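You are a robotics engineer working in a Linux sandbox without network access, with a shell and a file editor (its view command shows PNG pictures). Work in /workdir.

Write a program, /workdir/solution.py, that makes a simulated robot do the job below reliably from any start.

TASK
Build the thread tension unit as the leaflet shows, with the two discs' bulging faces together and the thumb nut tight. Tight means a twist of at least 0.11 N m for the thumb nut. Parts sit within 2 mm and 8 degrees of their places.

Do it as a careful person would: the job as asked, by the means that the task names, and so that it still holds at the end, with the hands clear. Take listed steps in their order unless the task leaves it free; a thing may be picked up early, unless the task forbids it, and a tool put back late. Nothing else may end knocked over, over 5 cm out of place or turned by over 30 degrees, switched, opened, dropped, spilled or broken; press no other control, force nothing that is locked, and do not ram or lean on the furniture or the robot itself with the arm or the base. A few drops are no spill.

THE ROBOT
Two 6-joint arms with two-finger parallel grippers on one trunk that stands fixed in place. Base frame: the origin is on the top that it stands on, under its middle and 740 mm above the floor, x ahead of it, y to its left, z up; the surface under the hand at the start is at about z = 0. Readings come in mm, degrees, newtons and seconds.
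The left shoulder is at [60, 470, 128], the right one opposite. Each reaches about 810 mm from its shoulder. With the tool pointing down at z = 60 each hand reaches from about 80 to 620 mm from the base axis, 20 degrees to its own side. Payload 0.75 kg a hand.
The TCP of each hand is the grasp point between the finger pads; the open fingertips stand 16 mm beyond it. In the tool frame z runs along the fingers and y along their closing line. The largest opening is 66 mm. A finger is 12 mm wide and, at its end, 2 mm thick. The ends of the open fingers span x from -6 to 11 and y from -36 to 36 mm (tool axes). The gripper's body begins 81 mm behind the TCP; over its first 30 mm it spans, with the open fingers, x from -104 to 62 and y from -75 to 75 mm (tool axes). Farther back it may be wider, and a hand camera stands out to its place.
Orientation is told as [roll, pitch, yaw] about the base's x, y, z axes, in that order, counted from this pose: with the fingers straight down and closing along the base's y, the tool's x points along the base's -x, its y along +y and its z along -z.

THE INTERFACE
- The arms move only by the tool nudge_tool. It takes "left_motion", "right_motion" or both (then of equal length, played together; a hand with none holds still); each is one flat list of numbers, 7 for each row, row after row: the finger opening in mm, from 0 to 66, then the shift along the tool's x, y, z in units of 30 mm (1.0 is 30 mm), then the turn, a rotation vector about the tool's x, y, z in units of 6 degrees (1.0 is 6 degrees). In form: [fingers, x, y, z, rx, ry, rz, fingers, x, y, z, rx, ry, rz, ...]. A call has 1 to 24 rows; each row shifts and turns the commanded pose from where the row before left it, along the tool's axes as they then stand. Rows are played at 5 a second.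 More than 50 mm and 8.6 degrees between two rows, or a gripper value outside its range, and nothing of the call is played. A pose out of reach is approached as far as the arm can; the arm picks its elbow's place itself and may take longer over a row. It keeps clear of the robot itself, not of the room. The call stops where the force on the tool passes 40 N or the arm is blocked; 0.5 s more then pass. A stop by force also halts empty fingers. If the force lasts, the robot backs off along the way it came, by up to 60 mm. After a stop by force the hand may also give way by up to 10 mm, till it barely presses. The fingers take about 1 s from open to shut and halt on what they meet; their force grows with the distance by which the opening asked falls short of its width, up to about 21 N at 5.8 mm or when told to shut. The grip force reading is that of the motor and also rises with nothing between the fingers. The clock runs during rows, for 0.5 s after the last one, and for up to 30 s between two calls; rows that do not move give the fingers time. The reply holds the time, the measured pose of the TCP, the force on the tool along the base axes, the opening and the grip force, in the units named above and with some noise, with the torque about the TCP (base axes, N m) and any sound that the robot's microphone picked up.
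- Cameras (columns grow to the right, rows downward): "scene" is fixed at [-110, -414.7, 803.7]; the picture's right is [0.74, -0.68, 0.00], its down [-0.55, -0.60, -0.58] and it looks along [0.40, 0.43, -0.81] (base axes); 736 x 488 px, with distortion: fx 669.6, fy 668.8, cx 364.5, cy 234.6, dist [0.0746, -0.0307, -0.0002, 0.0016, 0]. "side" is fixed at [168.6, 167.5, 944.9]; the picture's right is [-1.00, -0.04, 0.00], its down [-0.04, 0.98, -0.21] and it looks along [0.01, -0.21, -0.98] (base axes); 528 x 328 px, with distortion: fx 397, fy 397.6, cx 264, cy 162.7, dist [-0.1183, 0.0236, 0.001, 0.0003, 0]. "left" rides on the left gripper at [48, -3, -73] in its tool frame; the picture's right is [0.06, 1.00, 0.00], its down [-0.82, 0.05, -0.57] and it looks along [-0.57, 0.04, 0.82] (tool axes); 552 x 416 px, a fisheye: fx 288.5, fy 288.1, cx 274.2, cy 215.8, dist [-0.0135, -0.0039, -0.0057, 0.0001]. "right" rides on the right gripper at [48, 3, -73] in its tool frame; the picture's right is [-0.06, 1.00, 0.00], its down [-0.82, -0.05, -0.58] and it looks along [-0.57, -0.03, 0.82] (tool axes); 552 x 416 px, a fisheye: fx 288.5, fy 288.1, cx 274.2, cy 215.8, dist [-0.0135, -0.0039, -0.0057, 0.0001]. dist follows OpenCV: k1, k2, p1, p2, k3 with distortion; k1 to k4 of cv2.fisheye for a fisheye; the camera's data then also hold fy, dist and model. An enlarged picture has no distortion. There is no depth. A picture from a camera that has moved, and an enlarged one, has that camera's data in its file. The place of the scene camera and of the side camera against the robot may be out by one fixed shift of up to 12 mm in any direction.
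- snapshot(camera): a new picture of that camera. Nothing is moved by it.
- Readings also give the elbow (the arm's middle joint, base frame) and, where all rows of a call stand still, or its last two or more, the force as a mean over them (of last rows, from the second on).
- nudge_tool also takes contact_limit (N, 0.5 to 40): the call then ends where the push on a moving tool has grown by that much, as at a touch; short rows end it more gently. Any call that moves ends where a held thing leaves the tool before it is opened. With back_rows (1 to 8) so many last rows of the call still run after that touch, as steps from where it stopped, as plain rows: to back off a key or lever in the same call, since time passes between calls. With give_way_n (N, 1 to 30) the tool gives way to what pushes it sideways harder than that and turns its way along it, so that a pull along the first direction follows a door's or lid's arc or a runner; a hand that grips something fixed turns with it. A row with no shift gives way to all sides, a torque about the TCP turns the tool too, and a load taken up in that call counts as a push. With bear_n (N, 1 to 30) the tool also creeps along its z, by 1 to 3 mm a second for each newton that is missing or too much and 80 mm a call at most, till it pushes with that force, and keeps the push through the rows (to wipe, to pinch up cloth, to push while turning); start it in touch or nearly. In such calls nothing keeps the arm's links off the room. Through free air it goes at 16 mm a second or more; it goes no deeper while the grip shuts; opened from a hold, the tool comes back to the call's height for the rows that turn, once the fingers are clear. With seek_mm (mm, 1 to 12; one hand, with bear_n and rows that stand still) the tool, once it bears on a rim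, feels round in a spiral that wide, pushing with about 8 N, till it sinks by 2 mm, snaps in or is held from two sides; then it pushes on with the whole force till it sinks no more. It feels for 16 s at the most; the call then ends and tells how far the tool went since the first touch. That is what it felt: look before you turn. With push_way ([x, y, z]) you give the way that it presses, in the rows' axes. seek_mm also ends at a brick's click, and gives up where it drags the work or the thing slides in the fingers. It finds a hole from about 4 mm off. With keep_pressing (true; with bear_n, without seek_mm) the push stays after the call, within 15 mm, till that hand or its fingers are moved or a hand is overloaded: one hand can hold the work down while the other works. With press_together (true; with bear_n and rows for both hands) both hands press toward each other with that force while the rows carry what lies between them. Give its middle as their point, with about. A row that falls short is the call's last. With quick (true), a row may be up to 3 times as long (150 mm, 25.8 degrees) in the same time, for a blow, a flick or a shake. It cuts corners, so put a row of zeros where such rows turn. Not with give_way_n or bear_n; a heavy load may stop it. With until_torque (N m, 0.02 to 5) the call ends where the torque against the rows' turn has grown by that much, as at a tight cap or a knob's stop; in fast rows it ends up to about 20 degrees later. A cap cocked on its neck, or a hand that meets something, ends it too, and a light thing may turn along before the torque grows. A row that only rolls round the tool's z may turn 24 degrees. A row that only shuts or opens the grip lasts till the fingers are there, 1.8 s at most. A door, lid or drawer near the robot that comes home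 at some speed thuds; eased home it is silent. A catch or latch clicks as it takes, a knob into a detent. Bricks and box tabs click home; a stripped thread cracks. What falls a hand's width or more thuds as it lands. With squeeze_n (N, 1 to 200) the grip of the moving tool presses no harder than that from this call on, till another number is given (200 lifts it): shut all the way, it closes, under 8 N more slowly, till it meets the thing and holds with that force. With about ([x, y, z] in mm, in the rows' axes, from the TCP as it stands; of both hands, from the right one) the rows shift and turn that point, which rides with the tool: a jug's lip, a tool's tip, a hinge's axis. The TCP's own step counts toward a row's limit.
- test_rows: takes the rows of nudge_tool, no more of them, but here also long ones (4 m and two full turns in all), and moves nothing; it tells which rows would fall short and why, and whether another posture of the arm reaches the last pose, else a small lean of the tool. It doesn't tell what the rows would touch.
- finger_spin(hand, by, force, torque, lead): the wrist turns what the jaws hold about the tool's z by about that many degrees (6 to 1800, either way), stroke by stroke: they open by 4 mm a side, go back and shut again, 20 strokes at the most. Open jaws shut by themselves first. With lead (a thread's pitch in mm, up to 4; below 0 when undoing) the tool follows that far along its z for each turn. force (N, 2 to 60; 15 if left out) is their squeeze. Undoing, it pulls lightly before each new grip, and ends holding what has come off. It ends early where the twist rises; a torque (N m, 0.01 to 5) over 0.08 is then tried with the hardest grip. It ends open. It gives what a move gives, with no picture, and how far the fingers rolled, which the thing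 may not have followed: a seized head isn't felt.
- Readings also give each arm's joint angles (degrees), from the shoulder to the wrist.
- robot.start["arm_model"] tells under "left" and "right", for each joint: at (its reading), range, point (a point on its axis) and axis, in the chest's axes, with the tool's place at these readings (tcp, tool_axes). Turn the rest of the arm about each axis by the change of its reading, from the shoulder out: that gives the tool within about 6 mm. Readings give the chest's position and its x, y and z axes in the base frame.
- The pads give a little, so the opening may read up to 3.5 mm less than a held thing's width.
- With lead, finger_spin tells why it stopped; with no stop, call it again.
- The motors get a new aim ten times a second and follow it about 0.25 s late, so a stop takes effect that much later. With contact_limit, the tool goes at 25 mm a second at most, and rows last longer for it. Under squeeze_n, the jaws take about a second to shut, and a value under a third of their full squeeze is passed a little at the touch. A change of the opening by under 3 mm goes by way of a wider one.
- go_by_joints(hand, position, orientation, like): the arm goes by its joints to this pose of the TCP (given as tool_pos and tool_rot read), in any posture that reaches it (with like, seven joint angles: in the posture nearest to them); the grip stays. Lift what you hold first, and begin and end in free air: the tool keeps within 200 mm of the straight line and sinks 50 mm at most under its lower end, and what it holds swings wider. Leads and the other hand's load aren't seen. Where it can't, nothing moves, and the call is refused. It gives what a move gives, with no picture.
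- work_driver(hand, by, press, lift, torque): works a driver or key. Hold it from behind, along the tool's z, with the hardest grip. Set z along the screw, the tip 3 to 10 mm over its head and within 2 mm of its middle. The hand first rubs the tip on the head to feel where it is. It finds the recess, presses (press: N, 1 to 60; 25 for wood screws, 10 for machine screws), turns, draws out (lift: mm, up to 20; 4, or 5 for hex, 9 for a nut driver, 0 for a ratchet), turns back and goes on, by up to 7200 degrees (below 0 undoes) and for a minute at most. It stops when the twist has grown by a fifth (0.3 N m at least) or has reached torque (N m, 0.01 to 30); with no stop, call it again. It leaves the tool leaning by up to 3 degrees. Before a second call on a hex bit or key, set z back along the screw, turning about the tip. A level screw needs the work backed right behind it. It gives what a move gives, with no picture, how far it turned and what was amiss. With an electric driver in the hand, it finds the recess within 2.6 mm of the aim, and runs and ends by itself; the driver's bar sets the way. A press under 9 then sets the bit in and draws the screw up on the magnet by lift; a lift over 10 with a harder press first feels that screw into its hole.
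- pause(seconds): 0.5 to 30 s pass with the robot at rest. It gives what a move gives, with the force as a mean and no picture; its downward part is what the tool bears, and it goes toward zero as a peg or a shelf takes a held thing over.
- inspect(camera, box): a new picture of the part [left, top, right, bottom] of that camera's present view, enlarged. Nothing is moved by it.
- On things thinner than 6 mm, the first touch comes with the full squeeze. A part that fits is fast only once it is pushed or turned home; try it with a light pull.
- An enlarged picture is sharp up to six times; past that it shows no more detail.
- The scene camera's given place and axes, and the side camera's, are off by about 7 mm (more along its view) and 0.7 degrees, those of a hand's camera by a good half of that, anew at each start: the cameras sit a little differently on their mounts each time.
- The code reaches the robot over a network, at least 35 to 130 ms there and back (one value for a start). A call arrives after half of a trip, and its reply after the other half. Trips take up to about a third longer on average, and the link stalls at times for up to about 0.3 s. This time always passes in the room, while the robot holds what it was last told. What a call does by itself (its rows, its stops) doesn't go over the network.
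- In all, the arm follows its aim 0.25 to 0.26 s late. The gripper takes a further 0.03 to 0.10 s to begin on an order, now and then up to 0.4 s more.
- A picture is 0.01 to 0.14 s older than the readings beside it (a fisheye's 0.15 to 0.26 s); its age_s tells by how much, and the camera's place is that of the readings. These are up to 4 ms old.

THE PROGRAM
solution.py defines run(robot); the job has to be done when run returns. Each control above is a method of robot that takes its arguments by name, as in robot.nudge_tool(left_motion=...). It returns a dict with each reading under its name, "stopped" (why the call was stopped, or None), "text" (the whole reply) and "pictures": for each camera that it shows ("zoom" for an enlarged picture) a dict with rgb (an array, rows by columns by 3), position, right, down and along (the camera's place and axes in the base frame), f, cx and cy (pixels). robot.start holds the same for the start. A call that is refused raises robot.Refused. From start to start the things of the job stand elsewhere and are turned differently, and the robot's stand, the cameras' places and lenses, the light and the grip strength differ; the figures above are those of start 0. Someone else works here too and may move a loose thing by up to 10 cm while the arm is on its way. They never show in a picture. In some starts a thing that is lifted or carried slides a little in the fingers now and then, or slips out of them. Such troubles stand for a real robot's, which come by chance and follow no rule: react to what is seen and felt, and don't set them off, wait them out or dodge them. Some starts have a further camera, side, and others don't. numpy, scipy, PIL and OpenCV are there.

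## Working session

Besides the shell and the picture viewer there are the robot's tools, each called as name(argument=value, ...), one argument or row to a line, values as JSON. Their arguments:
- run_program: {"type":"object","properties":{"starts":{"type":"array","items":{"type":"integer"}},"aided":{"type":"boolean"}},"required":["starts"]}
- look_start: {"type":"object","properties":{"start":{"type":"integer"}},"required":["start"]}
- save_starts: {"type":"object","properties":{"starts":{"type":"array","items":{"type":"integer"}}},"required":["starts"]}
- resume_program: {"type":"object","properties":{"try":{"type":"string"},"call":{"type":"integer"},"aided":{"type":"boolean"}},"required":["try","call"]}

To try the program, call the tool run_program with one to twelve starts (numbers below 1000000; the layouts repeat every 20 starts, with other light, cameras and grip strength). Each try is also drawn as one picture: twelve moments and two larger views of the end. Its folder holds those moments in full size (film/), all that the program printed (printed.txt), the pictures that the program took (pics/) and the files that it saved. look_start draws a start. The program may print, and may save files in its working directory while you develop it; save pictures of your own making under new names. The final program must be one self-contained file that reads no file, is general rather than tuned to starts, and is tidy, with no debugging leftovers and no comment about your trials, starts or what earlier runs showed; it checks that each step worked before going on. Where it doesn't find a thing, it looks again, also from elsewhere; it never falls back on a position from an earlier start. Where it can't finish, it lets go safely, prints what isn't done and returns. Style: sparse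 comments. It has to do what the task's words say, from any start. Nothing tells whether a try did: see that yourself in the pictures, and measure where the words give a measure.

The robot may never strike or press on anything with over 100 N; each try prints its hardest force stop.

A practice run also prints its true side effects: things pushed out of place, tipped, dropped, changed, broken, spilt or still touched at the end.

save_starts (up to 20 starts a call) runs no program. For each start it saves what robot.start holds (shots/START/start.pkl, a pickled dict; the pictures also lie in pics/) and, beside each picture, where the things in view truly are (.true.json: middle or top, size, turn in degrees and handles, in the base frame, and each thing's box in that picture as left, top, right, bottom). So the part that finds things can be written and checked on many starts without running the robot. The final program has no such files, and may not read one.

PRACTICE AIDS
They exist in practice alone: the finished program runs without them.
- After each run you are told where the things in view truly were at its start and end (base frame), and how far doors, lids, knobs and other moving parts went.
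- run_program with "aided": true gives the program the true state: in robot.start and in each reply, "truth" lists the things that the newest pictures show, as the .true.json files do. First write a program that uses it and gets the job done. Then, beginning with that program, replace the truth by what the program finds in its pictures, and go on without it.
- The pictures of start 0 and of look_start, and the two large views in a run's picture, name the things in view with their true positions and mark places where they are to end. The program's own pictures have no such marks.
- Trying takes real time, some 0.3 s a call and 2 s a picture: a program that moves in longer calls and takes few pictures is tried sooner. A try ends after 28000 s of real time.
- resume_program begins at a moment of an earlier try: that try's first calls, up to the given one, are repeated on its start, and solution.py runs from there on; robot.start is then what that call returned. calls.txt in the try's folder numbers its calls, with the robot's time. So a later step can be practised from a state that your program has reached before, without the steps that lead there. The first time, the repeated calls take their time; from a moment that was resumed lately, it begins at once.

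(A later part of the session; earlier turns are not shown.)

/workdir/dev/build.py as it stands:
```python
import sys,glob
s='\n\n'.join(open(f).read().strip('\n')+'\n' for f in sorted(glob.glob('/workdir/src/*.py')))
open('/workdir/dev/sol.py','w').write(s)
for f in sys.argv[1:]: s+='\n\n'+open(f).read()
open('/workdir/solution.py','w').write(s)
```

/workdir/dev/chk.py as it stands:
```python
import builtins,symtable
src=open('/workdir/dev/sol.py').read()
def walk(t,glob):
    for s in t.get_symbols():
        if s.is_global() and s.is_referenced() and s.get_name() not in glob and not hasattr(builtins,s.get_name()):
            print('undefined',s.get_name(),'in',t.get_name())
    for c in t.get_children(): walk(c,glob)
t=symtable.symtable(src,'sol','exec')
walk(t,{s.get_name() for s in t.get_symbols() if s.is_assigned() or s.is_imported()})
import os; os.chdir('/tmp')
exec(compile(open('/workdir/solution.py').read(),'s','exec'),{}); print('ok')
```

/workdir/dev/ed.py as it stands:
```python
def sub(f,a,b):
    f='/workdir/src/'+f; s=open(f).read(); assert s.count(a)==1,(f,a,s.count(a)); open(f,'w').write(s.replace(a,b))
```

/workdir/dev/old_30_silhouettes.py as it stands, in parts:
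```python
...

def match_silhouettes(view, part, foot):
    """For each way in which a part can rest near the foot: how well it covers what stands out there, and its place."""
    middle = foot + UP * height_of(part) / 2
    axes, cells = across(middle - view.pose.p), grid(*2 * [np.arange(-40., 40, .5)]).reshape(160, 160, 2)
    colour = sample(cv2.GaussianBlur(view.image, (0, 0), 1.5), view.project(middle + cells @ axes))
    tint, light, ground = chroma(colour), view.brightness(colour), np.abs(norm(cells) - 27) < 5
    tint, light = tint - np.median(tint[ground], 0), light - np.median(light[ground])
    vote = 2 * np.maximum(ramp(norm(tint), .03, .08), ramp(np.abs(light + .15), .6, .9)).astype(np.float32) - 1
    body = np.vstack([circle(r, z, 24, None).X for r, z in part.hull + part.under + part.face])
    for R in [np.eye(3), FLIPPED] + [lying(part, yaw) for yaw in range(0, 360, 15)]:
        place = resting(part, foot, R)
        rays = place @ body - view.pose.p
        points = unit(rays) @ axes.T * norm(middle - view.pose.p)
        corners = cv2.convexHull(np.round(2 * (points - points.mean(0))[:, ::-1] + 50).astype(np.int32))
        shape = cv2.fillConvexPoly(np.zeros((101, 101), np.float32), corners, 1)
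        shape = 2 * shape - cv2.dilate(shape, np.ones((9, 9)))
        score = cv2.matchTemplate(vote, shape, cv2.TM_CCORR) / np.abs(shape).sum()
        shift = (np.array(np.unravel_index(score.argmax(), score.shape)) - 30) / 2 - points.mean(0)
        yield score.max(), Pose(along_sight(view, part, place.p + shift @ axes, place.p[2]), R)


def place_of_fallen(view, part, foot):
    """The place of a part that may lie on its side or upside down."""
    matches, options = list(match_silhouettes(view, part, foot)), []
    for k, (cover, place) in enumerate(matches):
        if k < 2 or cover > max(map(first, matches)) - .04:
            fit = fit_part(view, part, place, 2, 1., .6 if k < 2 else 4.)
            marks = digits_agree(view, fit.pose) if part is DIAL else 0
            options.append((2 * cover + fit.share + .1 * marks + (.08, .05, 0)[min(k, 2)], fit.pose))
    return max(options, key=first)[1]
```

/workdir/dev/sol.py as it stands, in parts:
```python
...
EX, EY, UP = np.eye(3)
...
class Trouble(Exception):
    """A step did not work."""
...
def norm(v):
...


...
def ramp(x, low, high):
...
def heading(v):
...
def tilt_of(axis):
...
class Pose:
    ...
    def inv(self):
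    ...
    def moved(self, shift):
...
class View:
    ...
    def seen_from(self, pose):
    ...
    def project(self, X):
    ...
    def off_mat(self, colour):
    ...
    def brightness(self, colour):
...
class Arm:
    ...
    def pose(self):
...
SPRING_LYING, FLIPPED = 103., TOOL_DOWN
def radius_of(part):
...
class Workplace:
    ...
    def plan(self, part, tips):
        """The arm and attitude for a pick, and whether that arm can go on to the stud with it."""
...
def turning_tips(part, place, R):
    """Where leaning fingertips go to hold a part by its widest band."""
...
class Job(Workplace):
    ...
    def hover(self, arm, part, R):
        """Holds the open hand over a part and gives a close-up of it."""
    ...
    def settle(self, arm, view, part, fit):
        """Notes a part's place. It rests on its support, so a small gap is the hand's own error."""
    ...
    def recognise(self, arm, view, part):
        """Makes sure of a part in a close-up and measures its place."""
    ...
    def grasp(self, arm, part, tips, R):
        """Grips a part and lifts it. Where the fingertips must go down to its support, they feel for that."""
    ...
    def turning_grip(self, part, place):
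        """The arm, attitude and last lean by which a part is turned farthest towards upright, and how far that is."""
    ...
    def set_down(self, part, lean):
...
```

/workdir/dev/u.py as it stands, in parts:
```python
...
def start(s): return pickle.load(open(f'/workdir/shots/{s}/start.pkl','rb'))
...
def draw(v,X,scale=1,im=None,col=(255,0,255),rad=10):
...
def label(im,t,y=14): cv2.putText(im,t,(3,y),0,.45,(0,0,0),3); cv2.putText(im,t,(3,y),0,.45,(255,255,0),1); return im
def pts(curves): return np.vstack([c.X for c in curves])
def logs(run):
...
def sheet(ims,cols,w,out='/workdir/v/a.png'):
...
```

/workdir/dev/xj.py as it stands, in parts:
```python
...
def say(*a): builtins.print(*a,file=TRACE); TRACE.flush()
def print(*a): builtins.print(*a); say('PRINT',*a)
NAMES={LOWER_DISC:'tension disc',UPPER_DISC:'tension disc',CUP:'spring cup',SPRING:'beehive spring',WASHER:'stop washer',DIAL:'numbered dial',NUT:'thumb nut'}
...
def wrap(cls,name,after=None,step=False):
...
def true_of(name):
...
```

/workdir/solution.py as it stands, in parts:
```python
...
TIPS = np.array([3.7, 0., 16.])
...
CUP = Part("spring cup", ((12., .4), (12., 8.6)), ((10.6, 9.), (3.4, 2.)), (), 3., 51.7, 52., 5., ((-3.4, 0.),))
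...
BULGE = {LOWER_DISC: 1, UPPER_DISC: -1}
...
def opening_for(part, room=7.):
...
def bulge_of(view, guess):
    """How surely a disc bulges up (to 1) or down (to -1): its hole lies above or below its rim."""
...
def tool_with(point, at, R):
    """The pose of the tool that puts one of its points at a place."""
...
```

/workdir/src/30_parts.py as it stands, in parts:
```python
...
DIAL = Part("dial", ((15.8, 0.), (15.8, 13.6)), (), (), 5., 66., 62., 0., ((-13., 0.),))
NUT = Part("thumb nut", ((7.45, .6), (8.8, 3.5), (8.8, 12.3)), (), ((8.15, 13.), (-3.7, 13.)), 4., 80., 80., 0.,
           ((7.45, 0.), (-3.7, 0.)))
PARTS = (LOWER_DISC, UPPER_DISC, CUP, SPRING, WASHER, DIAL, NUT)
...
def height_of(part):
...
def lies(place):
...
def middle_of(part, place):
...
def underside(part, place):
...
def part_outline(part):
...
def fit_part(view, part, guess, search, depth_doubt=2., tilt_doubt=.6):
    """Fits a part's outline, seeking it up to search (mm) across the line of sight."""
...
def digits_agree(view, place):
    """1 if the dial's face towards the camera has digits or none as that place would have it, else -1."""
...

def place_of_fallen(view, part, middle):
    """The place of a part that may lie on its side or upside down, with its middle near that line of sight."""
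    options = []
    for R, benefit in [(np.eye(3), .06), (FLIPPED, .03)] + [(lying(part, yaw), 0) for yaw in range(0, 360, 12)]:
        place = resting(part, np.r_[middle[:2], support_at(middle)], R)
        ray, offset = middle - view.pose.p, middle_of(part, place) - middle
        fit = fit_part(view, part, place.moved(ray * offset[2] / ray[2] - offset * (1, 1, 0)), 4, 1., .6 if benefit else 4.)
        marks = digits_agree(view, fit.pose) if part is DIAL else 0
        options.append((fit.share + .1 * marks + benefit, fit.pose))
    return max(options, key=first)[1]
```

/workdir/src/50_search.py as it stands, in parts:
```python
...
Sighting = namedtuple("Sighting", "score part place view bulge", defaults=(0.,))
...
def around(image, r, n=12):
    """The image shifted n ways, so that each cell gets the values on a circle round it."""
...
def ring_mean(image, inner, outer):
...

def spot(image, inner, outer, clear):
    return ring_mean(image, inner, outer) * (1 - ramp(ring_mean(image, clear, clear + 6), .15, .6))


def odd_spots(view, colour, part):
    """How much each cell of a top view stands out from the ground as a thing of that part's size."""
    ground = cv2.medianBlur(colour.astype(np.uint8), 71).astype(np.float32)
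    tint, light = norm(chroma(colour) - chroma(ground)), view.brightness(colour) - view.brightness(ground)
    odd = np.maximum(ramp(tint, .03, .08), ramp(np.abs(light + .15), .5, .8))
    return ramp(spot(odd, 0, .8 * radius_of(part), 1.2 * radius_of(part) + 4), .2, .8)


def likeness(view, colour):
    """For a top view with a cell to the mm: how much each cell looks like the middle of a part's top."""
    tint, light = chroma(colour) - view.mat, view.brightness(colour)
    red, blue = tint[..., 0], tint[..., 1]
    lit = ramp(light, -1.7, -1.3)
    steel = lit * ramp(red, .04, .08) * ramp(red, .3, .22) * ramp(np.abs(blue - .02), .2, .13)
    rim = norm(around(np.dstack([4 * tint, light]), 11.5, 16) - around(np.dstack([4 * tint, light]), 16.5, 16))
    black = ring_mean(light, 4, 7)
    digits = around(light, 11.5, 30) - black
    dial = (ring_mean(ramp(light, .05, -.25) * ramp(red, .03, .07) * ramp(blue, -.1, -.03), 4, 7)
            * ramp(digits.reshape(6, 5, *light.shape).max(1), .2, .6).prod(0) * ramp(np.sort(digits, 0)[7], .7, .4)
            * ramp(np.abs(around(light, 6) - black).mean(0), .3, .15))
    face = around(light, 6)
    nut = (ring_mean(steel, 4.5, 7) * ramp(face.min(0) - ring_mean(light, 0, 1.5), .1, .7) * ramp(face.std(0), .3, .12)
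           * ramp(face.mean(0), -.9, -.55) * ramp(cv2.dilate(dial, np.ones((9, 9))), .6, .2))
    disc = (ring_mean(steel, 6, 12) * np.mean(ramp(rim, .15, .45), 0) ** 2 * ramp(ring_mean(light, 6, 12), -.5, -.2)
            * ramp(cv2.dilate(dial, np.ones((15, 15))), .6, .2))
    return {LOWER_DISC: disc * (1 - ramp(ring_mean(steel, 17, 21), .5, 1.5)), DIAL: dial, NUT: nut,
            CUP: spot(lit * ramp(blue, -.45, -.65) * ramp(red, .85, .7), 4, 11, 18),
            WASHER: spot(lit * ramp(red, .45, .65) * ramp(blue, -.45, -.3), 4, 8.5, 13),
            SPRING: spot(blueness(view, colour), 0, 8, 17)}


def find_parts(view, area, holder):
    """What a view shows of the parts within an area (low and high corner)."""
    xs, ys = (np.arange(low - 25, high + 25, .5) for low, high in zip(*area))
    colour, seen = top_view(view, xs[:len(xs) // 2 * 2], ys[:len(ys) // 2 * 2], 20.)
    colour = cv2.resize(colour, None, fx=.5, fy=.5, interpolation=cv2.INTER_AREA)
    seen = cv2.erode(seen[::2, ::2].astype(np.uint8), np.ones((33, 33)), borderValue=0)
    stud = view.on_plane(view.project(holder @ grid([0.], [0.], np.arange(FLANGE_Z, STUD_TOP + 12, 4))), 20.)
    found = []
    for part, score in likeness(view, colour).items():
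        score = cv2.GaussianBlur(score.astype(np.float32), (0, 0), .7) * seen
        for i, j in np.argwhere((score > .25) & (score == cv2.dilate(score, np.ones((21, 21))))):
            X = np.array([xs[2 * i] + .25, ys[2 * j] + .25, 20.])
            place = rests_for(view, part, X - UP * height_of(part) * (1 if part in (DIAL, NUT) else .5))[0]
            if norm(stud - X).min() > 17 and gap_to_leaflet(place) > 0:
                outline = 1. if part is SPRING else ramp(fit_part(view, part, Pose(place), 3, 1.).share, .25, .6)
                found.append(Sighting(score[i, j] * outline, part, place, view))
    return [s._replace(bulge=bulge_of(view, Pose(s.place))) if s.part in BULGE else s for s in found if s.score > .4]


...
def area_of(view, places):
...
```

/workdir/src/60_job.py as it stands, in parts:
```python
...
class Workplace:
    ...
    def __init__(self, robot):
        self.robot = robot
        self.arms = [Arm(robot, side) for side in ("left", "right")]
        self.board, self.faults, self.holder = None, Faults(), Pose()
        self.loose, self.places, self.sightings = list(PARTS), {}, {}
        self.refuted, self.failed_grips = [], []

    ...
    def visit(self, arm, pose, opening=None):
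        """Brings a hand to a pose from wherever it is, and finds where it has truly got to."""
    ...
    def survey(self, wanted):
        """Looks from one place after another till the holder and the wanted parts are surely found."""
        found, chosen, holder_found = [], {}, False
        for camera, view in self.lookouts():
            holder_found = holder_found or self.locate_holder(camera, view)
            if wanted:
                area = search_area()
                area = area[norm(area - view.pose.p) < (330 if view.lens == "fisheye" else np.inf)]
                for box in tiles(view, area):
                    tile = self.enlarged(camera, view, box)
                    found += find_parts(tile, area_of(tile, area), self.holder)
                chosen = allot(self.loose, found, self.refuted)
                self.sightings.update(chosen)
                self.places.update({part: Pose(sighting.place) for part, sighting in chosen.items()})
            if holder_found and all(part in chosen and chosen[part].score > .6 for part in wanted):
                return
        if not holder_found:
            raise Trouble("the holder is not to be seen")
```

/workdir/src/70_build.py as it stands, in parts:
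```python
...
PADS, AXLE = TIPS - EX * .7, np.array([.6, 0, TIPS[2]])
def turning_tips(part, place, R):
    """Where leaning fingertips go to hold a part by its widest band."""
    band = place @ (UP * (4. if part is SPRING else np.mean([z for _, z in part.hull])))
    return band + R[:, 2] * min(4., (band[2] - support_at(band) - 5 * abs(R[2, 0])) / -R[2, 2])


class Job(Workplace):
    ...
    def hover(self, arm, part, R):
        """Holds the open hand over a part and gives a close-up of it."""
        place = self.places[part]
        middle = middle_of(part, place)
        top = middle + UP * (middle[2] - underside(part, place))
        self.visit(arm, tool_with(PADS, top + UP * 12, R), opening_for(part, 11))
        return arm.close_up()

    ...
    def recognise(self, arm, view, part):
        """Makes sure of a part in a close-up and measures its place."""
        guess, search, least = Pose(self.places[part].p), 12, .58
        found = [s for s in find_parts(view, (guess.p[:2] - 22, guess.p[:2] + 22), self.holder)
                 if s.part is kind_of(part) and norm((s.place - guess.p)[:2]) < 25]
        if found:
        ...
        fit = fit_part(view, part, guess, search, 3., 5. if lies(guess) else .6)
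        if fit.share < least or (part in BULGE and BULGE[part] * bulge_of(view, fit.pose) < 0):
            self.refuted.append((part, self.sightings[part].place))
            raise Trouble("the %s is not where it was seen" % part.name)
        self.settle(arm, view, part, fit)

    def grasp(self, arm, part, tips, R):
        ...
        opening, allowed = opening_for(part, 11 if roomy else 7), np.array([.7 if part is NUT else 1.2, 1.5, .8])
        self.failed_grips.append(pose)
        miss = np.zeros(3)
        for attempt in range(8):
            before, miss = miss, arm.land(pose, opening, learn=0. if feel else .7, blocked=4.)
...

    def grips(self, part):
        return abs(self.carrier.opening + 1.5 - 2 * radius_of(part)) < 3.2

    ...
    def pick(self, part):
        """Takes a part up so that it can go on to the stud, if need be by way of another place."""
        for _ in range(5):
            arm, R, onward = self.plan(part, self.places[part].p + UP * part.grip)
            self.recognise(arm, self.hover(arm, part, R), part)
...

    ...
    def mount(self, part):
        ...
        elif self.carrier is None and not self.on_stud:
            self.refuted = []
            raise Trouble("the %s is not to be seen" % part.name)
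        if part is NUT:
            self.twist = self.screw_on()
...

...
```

View /workdir/v/a.png

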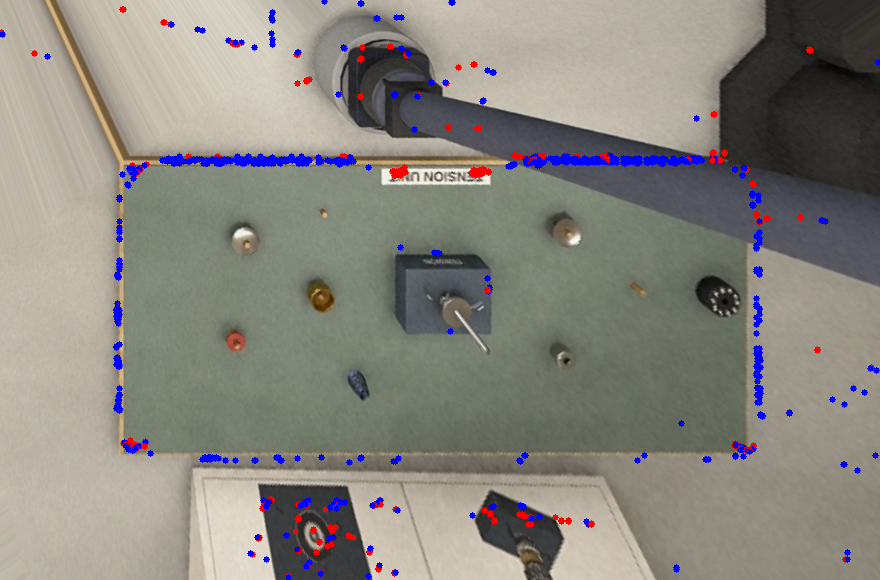

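```bash
cd /workdir/dev && python3 - <<'E'
from ed import sub
sub('50_search.py','''    return ramp(spot(odd, 0, .8 * radius_of(part), 1.2 * radius_of(part) + 4), .2, .8)
''','''    beyond = np.sort(around(ring_mean(odd, 0, 3), 1.2 * radius_of(part) + 8, 24), 0)[-3]
    same_ground = norm(around(ground, 25) - ground).max(0) < .25 * norm(ground)
    return ramp(ring_mean(odd, 0, .8 * radius_of(part)), .3, .8) * ramp(beyond, .7, .3) * same_ground
''')
E
cd .. && python3 dev/build.py && sed -i 's/if gap_to_holder(b\[1\],e\[.holder.\])>5 and/if gap_to_holder(b[1],e["holder"])>5 and gap_to_leaflet(b[1])>0 and/' dev/t49.py && python3 dev/t49.py | awk '{k=$3" "($NF=="FALSE"?"FALSE":$(NF-1)" "int($NF/90+.5)); n[k]++; s[k]=s[k]" "$4} END{for(k in n)print k,n[k],substr(s[k],1,120)}' | sort | grep -E "FALSE|cup cup|dial dial|nut nut|dial nut"; cd dev; python3 t50.py
```

```text
cup FALSE 20  0.53 0.60 0.55 0.59 0.53 0.46 0.59 0.51 0.60 0.47 0.46 0.46 0.50 0.46 0.72 0.75 0.52 0.54 0.71 0.72
cup cup 0 12  1.00 1.00 1.00 1.00 1.00 1.00 1.00 1.00 1.00 1.00 1.00 1.00
cup cup 1 13  0.98 0.98 0.98 0.99 0.99 0.99 0.99 0.65 0.73 0.57 0.56 0.96 0.96
cup cup 2 7  0.51 1.00 1.00 1.00 0.97 0.99 0.99
dial FALSE 37  0.74 0.51 0.92 0.61 0.80 0.70 0.80 0.46 0.69 0.93 0.74 0.46 0.51 0.47 0.93 0.54 0.79 0.74 0.78 0.47 0.74 0.93 0.46 0.47
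dial dial 1 13  0.99 0.99 0.95 1.00 0.78 1.00 1.00 0.91 0.90 0.91 0.89 1.00 1.00
dial dial 2 6  0.83 0.85 0.84 0.84 1.00 1.00
dial nut 1 12  0.75 0.74 0.77 0.55 0.52 0.52 0.53 0.59 0.59 0.54 0.57 0.56
dial nut 2 13  0.69 0.67 0.72 0.66 0.63 0.51 0.48 0.62 0.62 0.63 0.62 0.63 0.63
nut FALSE 3  0.52 0.54 0.56
nut nut 1 18  0.80 0.86 0.88 0.99 0.99 1.00 1.00 0.99 0.99 0.99 0.99 0.63 0.99 0.99 0.56 0.99 0.98 0.98
nut nut 2 13  0.99 0.99 0.97 0.99 0.99 1.00 0.99 1.00 1.00 1.00 1.00 1.00 1.00
```

View /workdir/v/a.png

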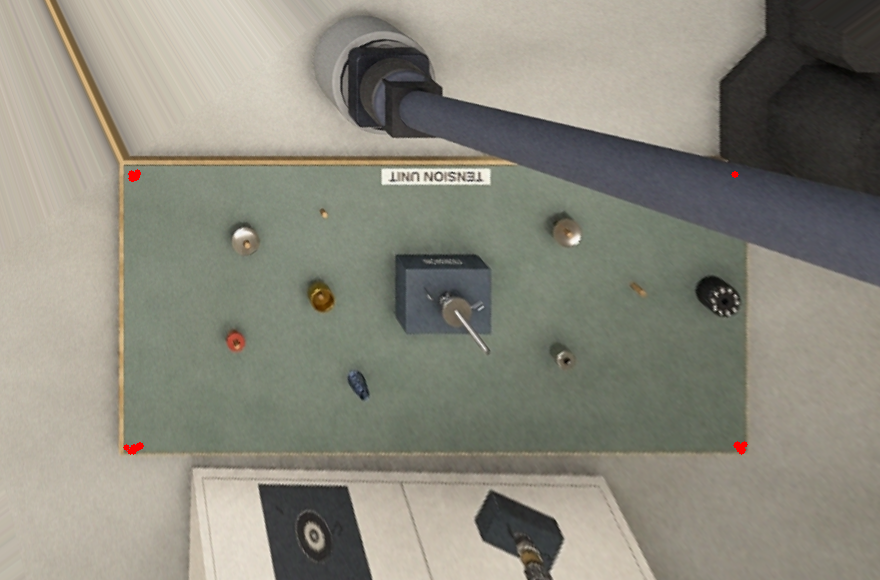

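```bash
cd /workdir/dev && python3 - <<'E'
from ed import sub
sub('50_search.py','''    odd = np.maximum(ramp(tint, .03, .08), ramp(np.abs(light + .15), .5, .8))
''','''    mat = (view.off_mat(colour) < .04) & (np.abs(view.brightness(colour)) < .25)
    odd = np.maximum(ramp(tint, .03, .08), ramp(np.abs(light + .15), .5, .8)) * ~mat
''')
sub('50_search.py','''def spot(image, inner, outer, clear):
    return ring_mean(image, inner, outer) * (1 - ramp(ring_mean(image, clear, clear + 6), .15, .6))


''','')
sub('50_search.py','''    rim = norm(around''','''    def spot(image, inner, outer, clear):
        return ring_mean(image, inner, outer) * (1 - ramp(ring_mean(image, clear, clear + 6), .15, .6))

    rim = norm(around''')
sub('50_search.py','''ramp(np.abs(blue - .02), .2, .13)
''','''ramp(np.abs(blue - .02), .2, .13)

''')
sub('50_search.py','''def find_parts(view, area, holder):
    """What a view shows of the parts within an area (low and high corner)."""''','''def find_parts(view, area, holder, fallen):
    """What a view shows of the parts within an area (low and high corner). The fallen one may lie any way up."""''')
sub('50_search.py','''        score = cv2.GaussianBlur(score.astype(np.float32), (0, 0), .7) * seen
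''','''        by_face = part in (DIAL, NUT)
        if part is fallen and by_face:
            score, by_face = np.maximum(score, cv2.GaussianBlur(odd_spots(view, colour, part), (0, 0), 2)), False
        score = cv2.GaussianBlur(score.astype(np.float32), (0, 0), .7) * seen
''')
sub('50_search.py','(1 if part in (DIAL, NUT) else .5)','(1 if by_face else .5)')
sub('50_search.py','''                found.append(Sighting(score[i, j] * outline, part, place, view))''','''                found.append(Sighting(score[i, j] * max(outline, .75 * (part is fallen)), part, place, view))''')
sub('60_job.py','area_of(tile, area), self.holder)','area_of(tile, area), self.holder, self.fallen)')
sub('60_job.py','self.refuted, self.failed_grips = [], []','self.refuted, self.failed_grips, self.fallen = [], [], None')
sub('70_build.py','guess.p[:2] + 22), self.holder)','guess.p[:2] + 22), self.holder, self.fallen)')
sub('30_parts.py','''        fit = fit_part(view, part, place.moved(ray * offset[2] / ray[2] - offset * (1, 1, 0)), 4, 1., .6 if benefit else 4.)
''','''        place = place.moved(ray * offset[2] / ray[2] - offset * (1, 1, 0))
        fit = fit_part(view, part, place, 6, 1., .6 if benefit else 4.)
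''')
E
grep -n "likeness(view, colour):" -A12 ../src/50_search.py | head -16; cd .. && python3 dev/build.py && python3 dev/chk.py && cat > dev/t46.py <<'E'
from u import *
from multiprocessing import Pool
P={p.name:p for p in PARTS}
def cases():
    C=[]
    for s in (22,24,26,35,36):
        for k,e in enumerate(logs('036_start%d'%s)):
            if 'true' in e and e['part']!='spring':
                C.append((s,k,e['v'],e['part'],Pose(*e['guess']),e['true'][0][2],e['holder']))
    for r in glob.glob('/workdir/runs/03[78]*'):
        for k,e in enumerate(logs(r.split('/')[-1])):
            if e.get('step')=='hover' and e.get('kind')=='near' and e['part'] in ('dial','thumb nut') and e.get('fits') and e['fits'][0]['share']>.5:
                f=e['fits'][0]; g=Pose(*f['pose']); C.append((int(r[-3:]),k,e['v'].seen_from(Pose(*f['cam'])),e['part'],g,100*lies(g),e['holder']))
    return C
def one(c):
    s,k,v,name,g,t,holder=c; part=P[name]; foot=middle_of(part,g)*(1,1,0); foot[2]=underside(part,g)
    found=[x for x in find_parts(v,(foot[:2]-22,foot[:2]+22),holder,part) if x.part is part and norm((x.place-foot)[:2])<25]
    if found: foot=max(found,key=first).place
    p=place_of_fallen(v,part,foot+UP*height_of(part)/2); tl=tilt_of(p.R[:,2]); ok=abs(tl-t)<25; f=fit_part(v,part,p,1.5,3.,5. if lies(p) else .6)
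    im=draw(v,p@pts(part_outline(part)(p.inv()@v.pose.p,v)),1,rad=12)
    u=v.project(middle_of(part,p)).astype(int); u=np.clip(u,130,v.size-130); im=im[u[1]-130:u[1]+130,u[0]-130:u[0]+130].copy()
    return (name,round(t/90)),'%d #%d %s t%d: got %d sh %.2f %s'%(s,k,name,t,tl,f.share,bool(found)),label(im,'%d #%d t%d got %d'%(s,k,t,tl),250),ok,f.share,bool(found)
if __name__=='__main__':
    C=cases(); R=sorted(Pool(2).map(one,C),key=lambda r:r[0])
    for r in R:
        if not r[3]: print(r[1])
    for k in sorted({r[0] for r in R}): x=[r for r in R if r[0]==k]; print(k,sum(r[3] for r in x),len(x),'found',sum(r[5] for r in x),'min share %.2f'%min([r[4] for r in x if r[3]]+[1]))
    sheet([r[2] for r in R if not r[3] or r[0][1]==1][:36],9,170)
E
cd dev; time python3 t46.py
```

```text
89:def likeness(view, colour):
90-    """For a top view with a cell to the mm: how much each cell looks like the middle of a part's top."""
91-    tint, light = chroma(colour) - view.mat, view.brightness(colour)
92-    red, blue = tint[..., 0], tint[..., 1]
93-    lit = ramp(light, -1.7, -1.3)
94-    steel = lit * ramp(red, .04, .08) * ramp(red, .3, .22) * ramp(np.abs(blue - .02), .2, .13)
95-
96-    def spot(image, inner, outer, clear):
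97-        return ring_mean(image, inner, outer) * (1 - ramp(ring_mean(image, clear, clear + 6), .15, .6))
98-
99-    rim = norm(around(np.dstack([4 * tint, light]), 11.5, 16) - around(np.dstack([4 * tint, light]), 16.5, 16))
100-    black = ring_mean(light, 4, 7)
101-    digits = around(light, 11.5, 30) - black
ok
22 #113 dial t90: got 0 sh 0.35 True
26 #109 dial t180: got 90 sh 0.40 False
36 #111 dial t180: got 0 sh 0.53 True
22 #95 spring cup t180: got 89 sh 0.31 False
22 #122 thumb nut t180: got 0 sh 0.55 True
35 #111 thumb nut t180: got 0 sh 0.55 True
('dial', 0) 19 19 found 17 min share 0.62
('dial', 1) 7 8 found 7 min share 0.37
('dial', 2) 3 5 found 4 min share 0.80
('spring cup', 0) 2 2 found 2 min share 0.85
('spring cup', 1) 10 10 found 7 min share 0.18
('spring cup', 2) 3 4 found 3 min share 0.76
('thumb nut', 0) 24 24 found 23 min share 0.60
('thumb nut', 1) 10 10 found 8 min share 0.37
('thumb nut', 2) 2 4 found 4 min share 0.53
real	0m55.497s
user	1m34.396s
sys	0m1.784s
```

View /workdir/v/a.png

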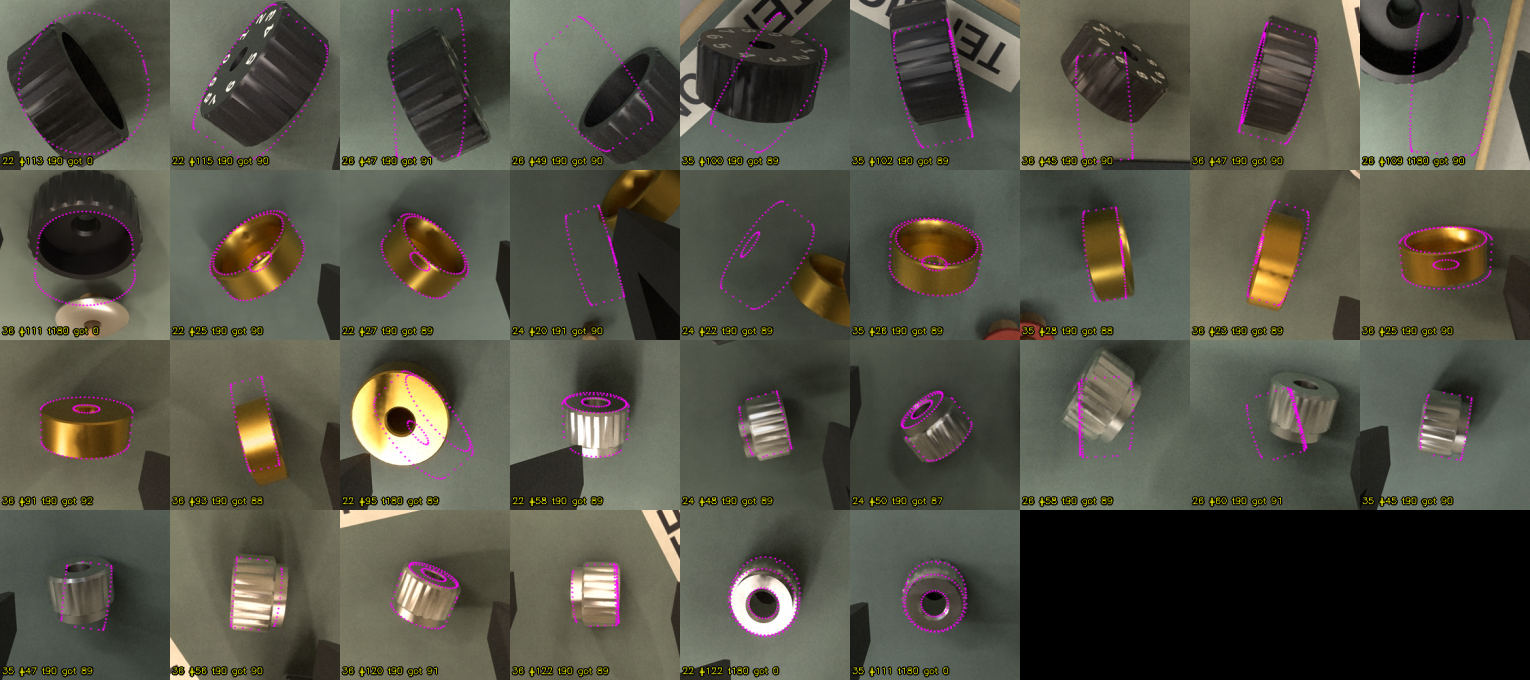

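```bash
cd /workdir/dev && python3 - <<'E'
from ed import sub
s=open('/workdir/src/30_parts.py').read(); o=open('old_30_silhouettes.py').read()
s=s[:s.index('def place_of_fallen')]+o[o.index('def match_silhouettes'):o.index('def place_of_fallen')]+'''def place_of_fallen(view, part, foot):
    """The place of a part that may lie on its side or upside down."""
    options = []
    for cover, place in match_silhouettes(view, part, foot):
        fit = fit_part(view, part, place, 2.5, 1., 3. if abs(place.R[2, 2]) < .5 else .6)
        marks = digits_agree(view, fit.pose) if part is DIAL else 0
        options.append((cover + fit.share + .05 * marks, fit.pose))
    return max(options, key=first)[1]
'''
open('/workdir/src/30_parts.py','w').write(s)
t=open('t46.py').read()
t=t.replace("p=place_of_fallen(v,part,foot+UP*height_of(part)/2);","""f0=fit_part(v,part,Pose(foot),6 if found else 12,3.); p=f0.pose if f0.share>.6 else place_of_fallen(v,part,foot)
    if t>45 and f0.share>.5: print('upright share',s,k,name,t,'%.2f'%f0.share)
   """)
t=t.replace("'%d #%d t%d got %d'%(s,k,t,tl)","'%d #%d t%d got %d %.2f'%(s,k,t,tl,f.share)")
open('t46.py','w').write(t)
E
cd .. && python3 dev/build.py && cd dev && time python3 t46.py
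```

```text
upright share 22 47 dial 180 0.68
upright share 22 49 dial 180 0.82
upright share 22 97 spring cup 180 0.51
upright share 22 124 thumb nut 180 0.54
upright share 35 109 thumb nut 180 0.51
upright share 35 111 thumb nut 180 0.54
upright share 26 109 dial 180 0.69
upright share 36 113 dial 180 0.74
22 #47 dial t180: got 0 sh 0.66 True
22 #49 dial t180: got 0 sh 0.79 True
26 #109 dial t180: got 0 sh 0.68 False
36 #113 dial t180: got 0 sh 0.73 True
22 #122 thumb nut t180: got 0 sh 0.56 True
('dial', 0) 19 19 found 17 min share 0.62
('dial', 1) 8 8 found 7 min share 0.43
('dial', 2) 1 5 found 4 min share 0.72
('spring cup', 0) 2 2 found 2 min share 0.85
('spring cup', 1) 10 10 found 7 min share 0.44
('spring cup', 2) 4 4 found 3 min share 0.70
('thumb nut', 0) 24 24 found 23 min share 0.60
('thumb nut', 1) 10 10 found 8 min share 0.42
('thumb nut', 2) 3 4 found 4 min share 0.53
real	0m24.240s
user	0m33.443s
sys	0m1.619s
```

View /workdir/v/a.png

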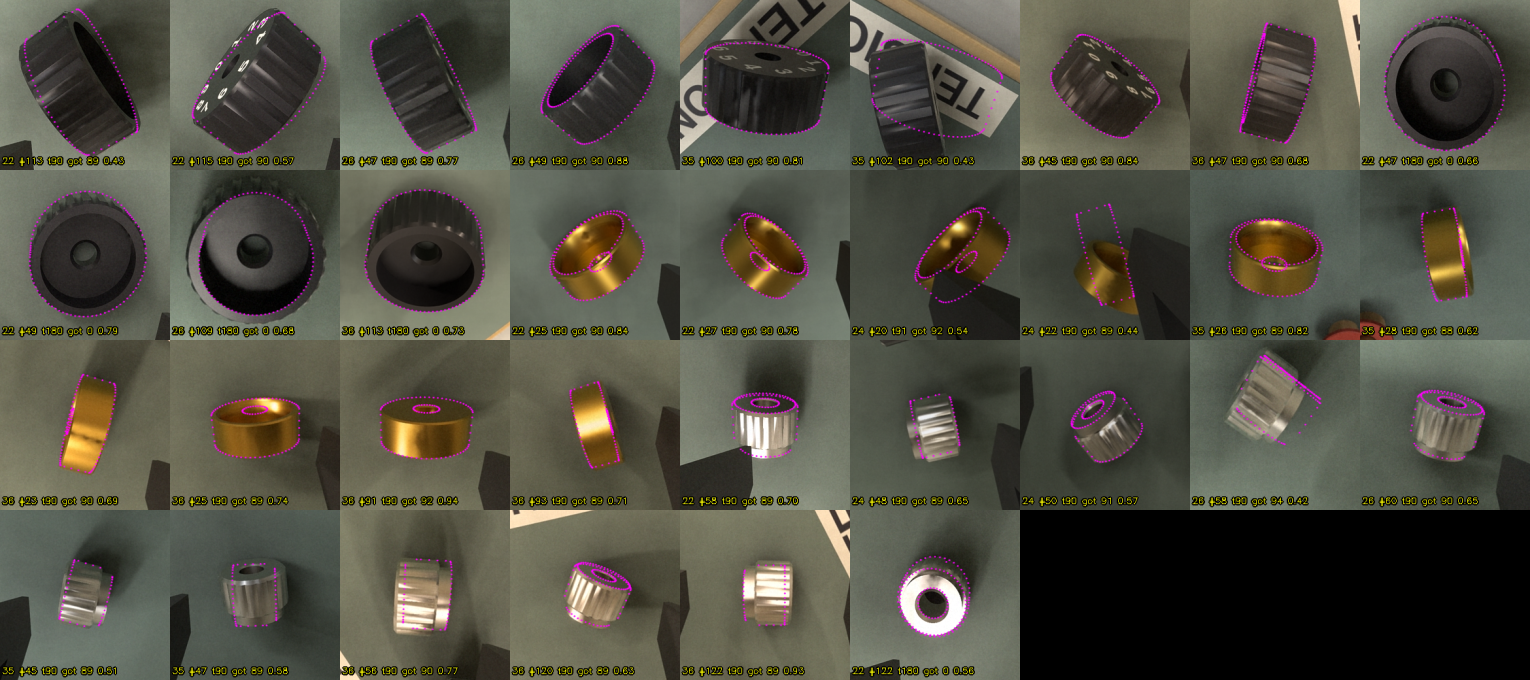

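```bash
cd /workdir/dev && python3 - <<'E'
from ed import sub
sub('70_build.py','''        place = self.places[part]
        middle = middle_of(part, place)
        top = middle + UP * (middle[2] - underside(part, place))
        self.visit(arm, tool_with(PADS, top + UP * 12, R), opening_for(part, 11))''','''        place = self.places[part]
        middle, low = middle_of(part, place), underside(part, place)
        top = max(2 * middle[2] - low, low + 1.5 * radius_of(part) * (part is self.unsure))
        self.visit(arm, tool_with(PADS, np.r_[middle[:2], top + 12], R), opening_for(part, 11))''')
sub('70_build.py','guess, search, least = Pose(self.places[part].p), 12, .58','guess, search, least = Pose(self.sightings[part].place), 12, .58')
sub('70_build.py','self.holder, self.fallen)','self.holder, self.unsure)')
sub('70_build.py','''        if fit.share < least or (part in BULGE and BULGE[part] * bulge_of(view, fit.pose) < 0):
            self.refuted.append((part, self.sightings[part].place))
''','''        if part is self.unsure and (fit.share < .6 or (part is DIAL and digits_agree(view, fit.pose) < 0)):
            fit, least = fit_part(view, part, place_of_fallen(view, part, guess.p), 1, 3., 2.), .47
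        if fit.share < least or (part in BULGE and BULGE[part] * bulge_of(view, fit.pose) < 0):
            self.refuted.append((part, self.sightings[part].place))
            self.failed_grips.append(tool_with(TIPS, guess.p, arm.pose.R))
''')
sub('70_build.py','''        self.failed_grips.append(pose)
        miss''','''        self.failed_grips.append(pose)
        self.doubt_attitude(part)
        miss''')
sub('70_build.py','''    def grips(self, part):''','''    def doubt_attitude(self, part):
        """From now on the part may lie any way up."""
        self.unsure = part if part in (CUP, DIAL, NUT) else None

    def grips(self, part):''')
sub('70_build.py','''            self.refuted = []
''','''            self.refuted = []
            self.doubt_attitude(part)
''')
sub('70_build.py','for _ in range(5):\n            arm, R, onward','for _ in range(7):\n            arm, R, onward')
sub('70_build.py','np.mean([z for _, z in part.hull])','np.mean([z for _, z in part.hull[-2:]])')
sub('60_job.py','self.holder, self.fallen)','self.holder, self.unsure)')
sub('60_job.py','self.failed_grips, self.fallen =','self.failed_grips, self.unsure =')
s=open('/workdir/src/50_search.py').read()
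s=s.replace('holder, fallen):','holder, unsure):').replace('The fallen one may','The unsure one may').replace('part is fallen','part is unsure')
open('/workdir/src/50_search.py','w').write(s)
E
grep -n "def at_rest" -A16 ../src/*.py; grep -n "def rests_for" -A14 ../src/*.py; cd ..; python3 dev/build.py; python3 dev/chk.py; awk 'length>120' solution.py
```

```text
../src/40_room.py:52:def at_rest(view, part, fit):
../src/40_room.py-53-    """A part's place, and how far that seems to lie above its support."""
../src/40_room.py-54-    lift = -UP * underside(part, Pose(R=fit.pose.R)) * lies(fit.pose)
../src/40_room.py-55-    rest = min(rests_for(view, part, fit.pose.p - lift), key=lambda p: abs(p[2] + lift[2] - fit.pose.p[2])) + lift
../src/40_room.py-56-    place = weighed(view, part, fit, rest[2], 2.).p
../src/40_room.py-57-    return Pose(place, fit.pose.R if lies(fit.pose) else np.eye(3)), place[2] - rest[2]
../src/40_room.py-58-
../src/40_room.py-59-
../src/40_room.py-60-def tool_with(point, at, R):
../src/40_room.py-61-    """The pose of the tool that puts one of its points at a place."""
../src/40_room.py-62-    return Pose(at - R @ point, R)
../src/40_room.py-63-
../src/40_room.py-64-
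../src/40_room.py-65-def raised(pose):
../src/40_room.py-66-    return pose.moved(UP * max(0., TRAVEL_Z - (pose @ TIPS)[2]))
../src/40_room.py-67-
../src/40_room.py-68-
../src/40_room.py:44:def rests_for(view, part, place):
../src/40_room.py-45-    """The places along the line of sight at which a part would have something under it, the likeliest first."""
../src/40_room.py-46-    on_peg, on_mat, on_table = (along_sight(view, part, place, z) for z in (MAT_Z + part.peg, MAT_Z, 0.))
../src/40_room.py-47-    rests = [on_peg] * bool(part.peg and min(norm(on_peg[:2] - PEGS)) < 10)
../src/40_room.py-48-    rests += [on_mat] * bool(np.all(np.abs(on_mat[:2] - MAT_CENTRE) < np.add(BOARD_HALF, 4)))
../src/40_room.py-49-    return rests + [on_table] * bool(not rests or support_at(on_table) == 0)
../src/40_room.py-50-
../src/40_room.py-51-
../src/40_room.py-52-def at_rest(view, part, fit):
../src/40_room.py-53-    """A part's place, and how far that seems to lie above its support."""
../src/40_room.py-54-    lift = -UP * underside(part, Pose(R=fit.pose.R)) * lies(fit.pose)
../src/40_room.py-55-    rest = min(rests_for(view, part, fit.pose.p - lift), key=lambda p: abs(p[2] + lift[2] - fit.pose.p[2])) + lift
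../src/40_room.py-56-    place = weighed(view, part, fit, rest[2], 2.).p
../src/40_room.py-57-    return Pose(place, fit.pose.R if lies(fit.pose) else np.eye(3)), place[2] - rest[2]
../src/40_room.py-58-
ok
```

```bash
cd /workdir && cat > dev/xg.py <<'E'
def tip_over(J,part):
    place=J.places[part]; h=height_of(part)
    fake=place@Pose(UP*h,FLIPPED)
    arm,R,last,turned=J.turning_grip(part,fake)
    view=J.hover(arm,part,R); fit=fit_part(view,part,place,12,2.,5.); J.settle(arm,view,part,fit)
    J.grasp(arm,part,turning_tips(part,J.places[part],R),R)
    J.set_down(part,last)
DONE=set(); _m2=Job.mount
def mount2(J,part):
    if part in (CUP,DIAL,NUT) and part not in DONE and part in J.places:
        DONE.add(part); CTX['part']='tip '+part.name; say('===== tipping',part.name)
        rng=np.random.default_rng(int(abs(J.robot.start['left_tool_pos'][0])*1000)+len(DONE)); n=1+(rng.random()<.35)
        arm,R,onward=J.plan(part,J.places[part].p+UP*part.grip)
        J.recognise(arm,J.hover(arm,part,R),part)
        try:
            for k in range(n): tip_over(J,part)
        except TypeError: pass
        raise Trouble('T%d %s'%(n,[t[2] for t in true_of(NAMES[part])]))
    return _m2(J,part)
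Job.mount=mount2
wrap(Job,'settle',lambda r,J,A,v,part,f: say('   settled tilt %.0f yaw %.0f'%(tilt_of(J.places[part].R[:,2]),heading(J.places[part].R[:,2])),'true',true_of(NAMES[part])))
_pof=place_of_fallen
def place_of_fallen(view,part,foot):
    global fit_part
    keep_=fit_part; fit_part=_fp
    try: return _pof(view,part,foot)
    finally: fit_part=keep_
def print(*a):
    say('PRINT',*a); builtins.print(' '.join(str(x) for x in a).replace('Once more, as ','~'),end=' ')
E
python3 dev/build.py dev/xj.py dev/xg.py; python3 dev/chk.py
```

```text
ok
```

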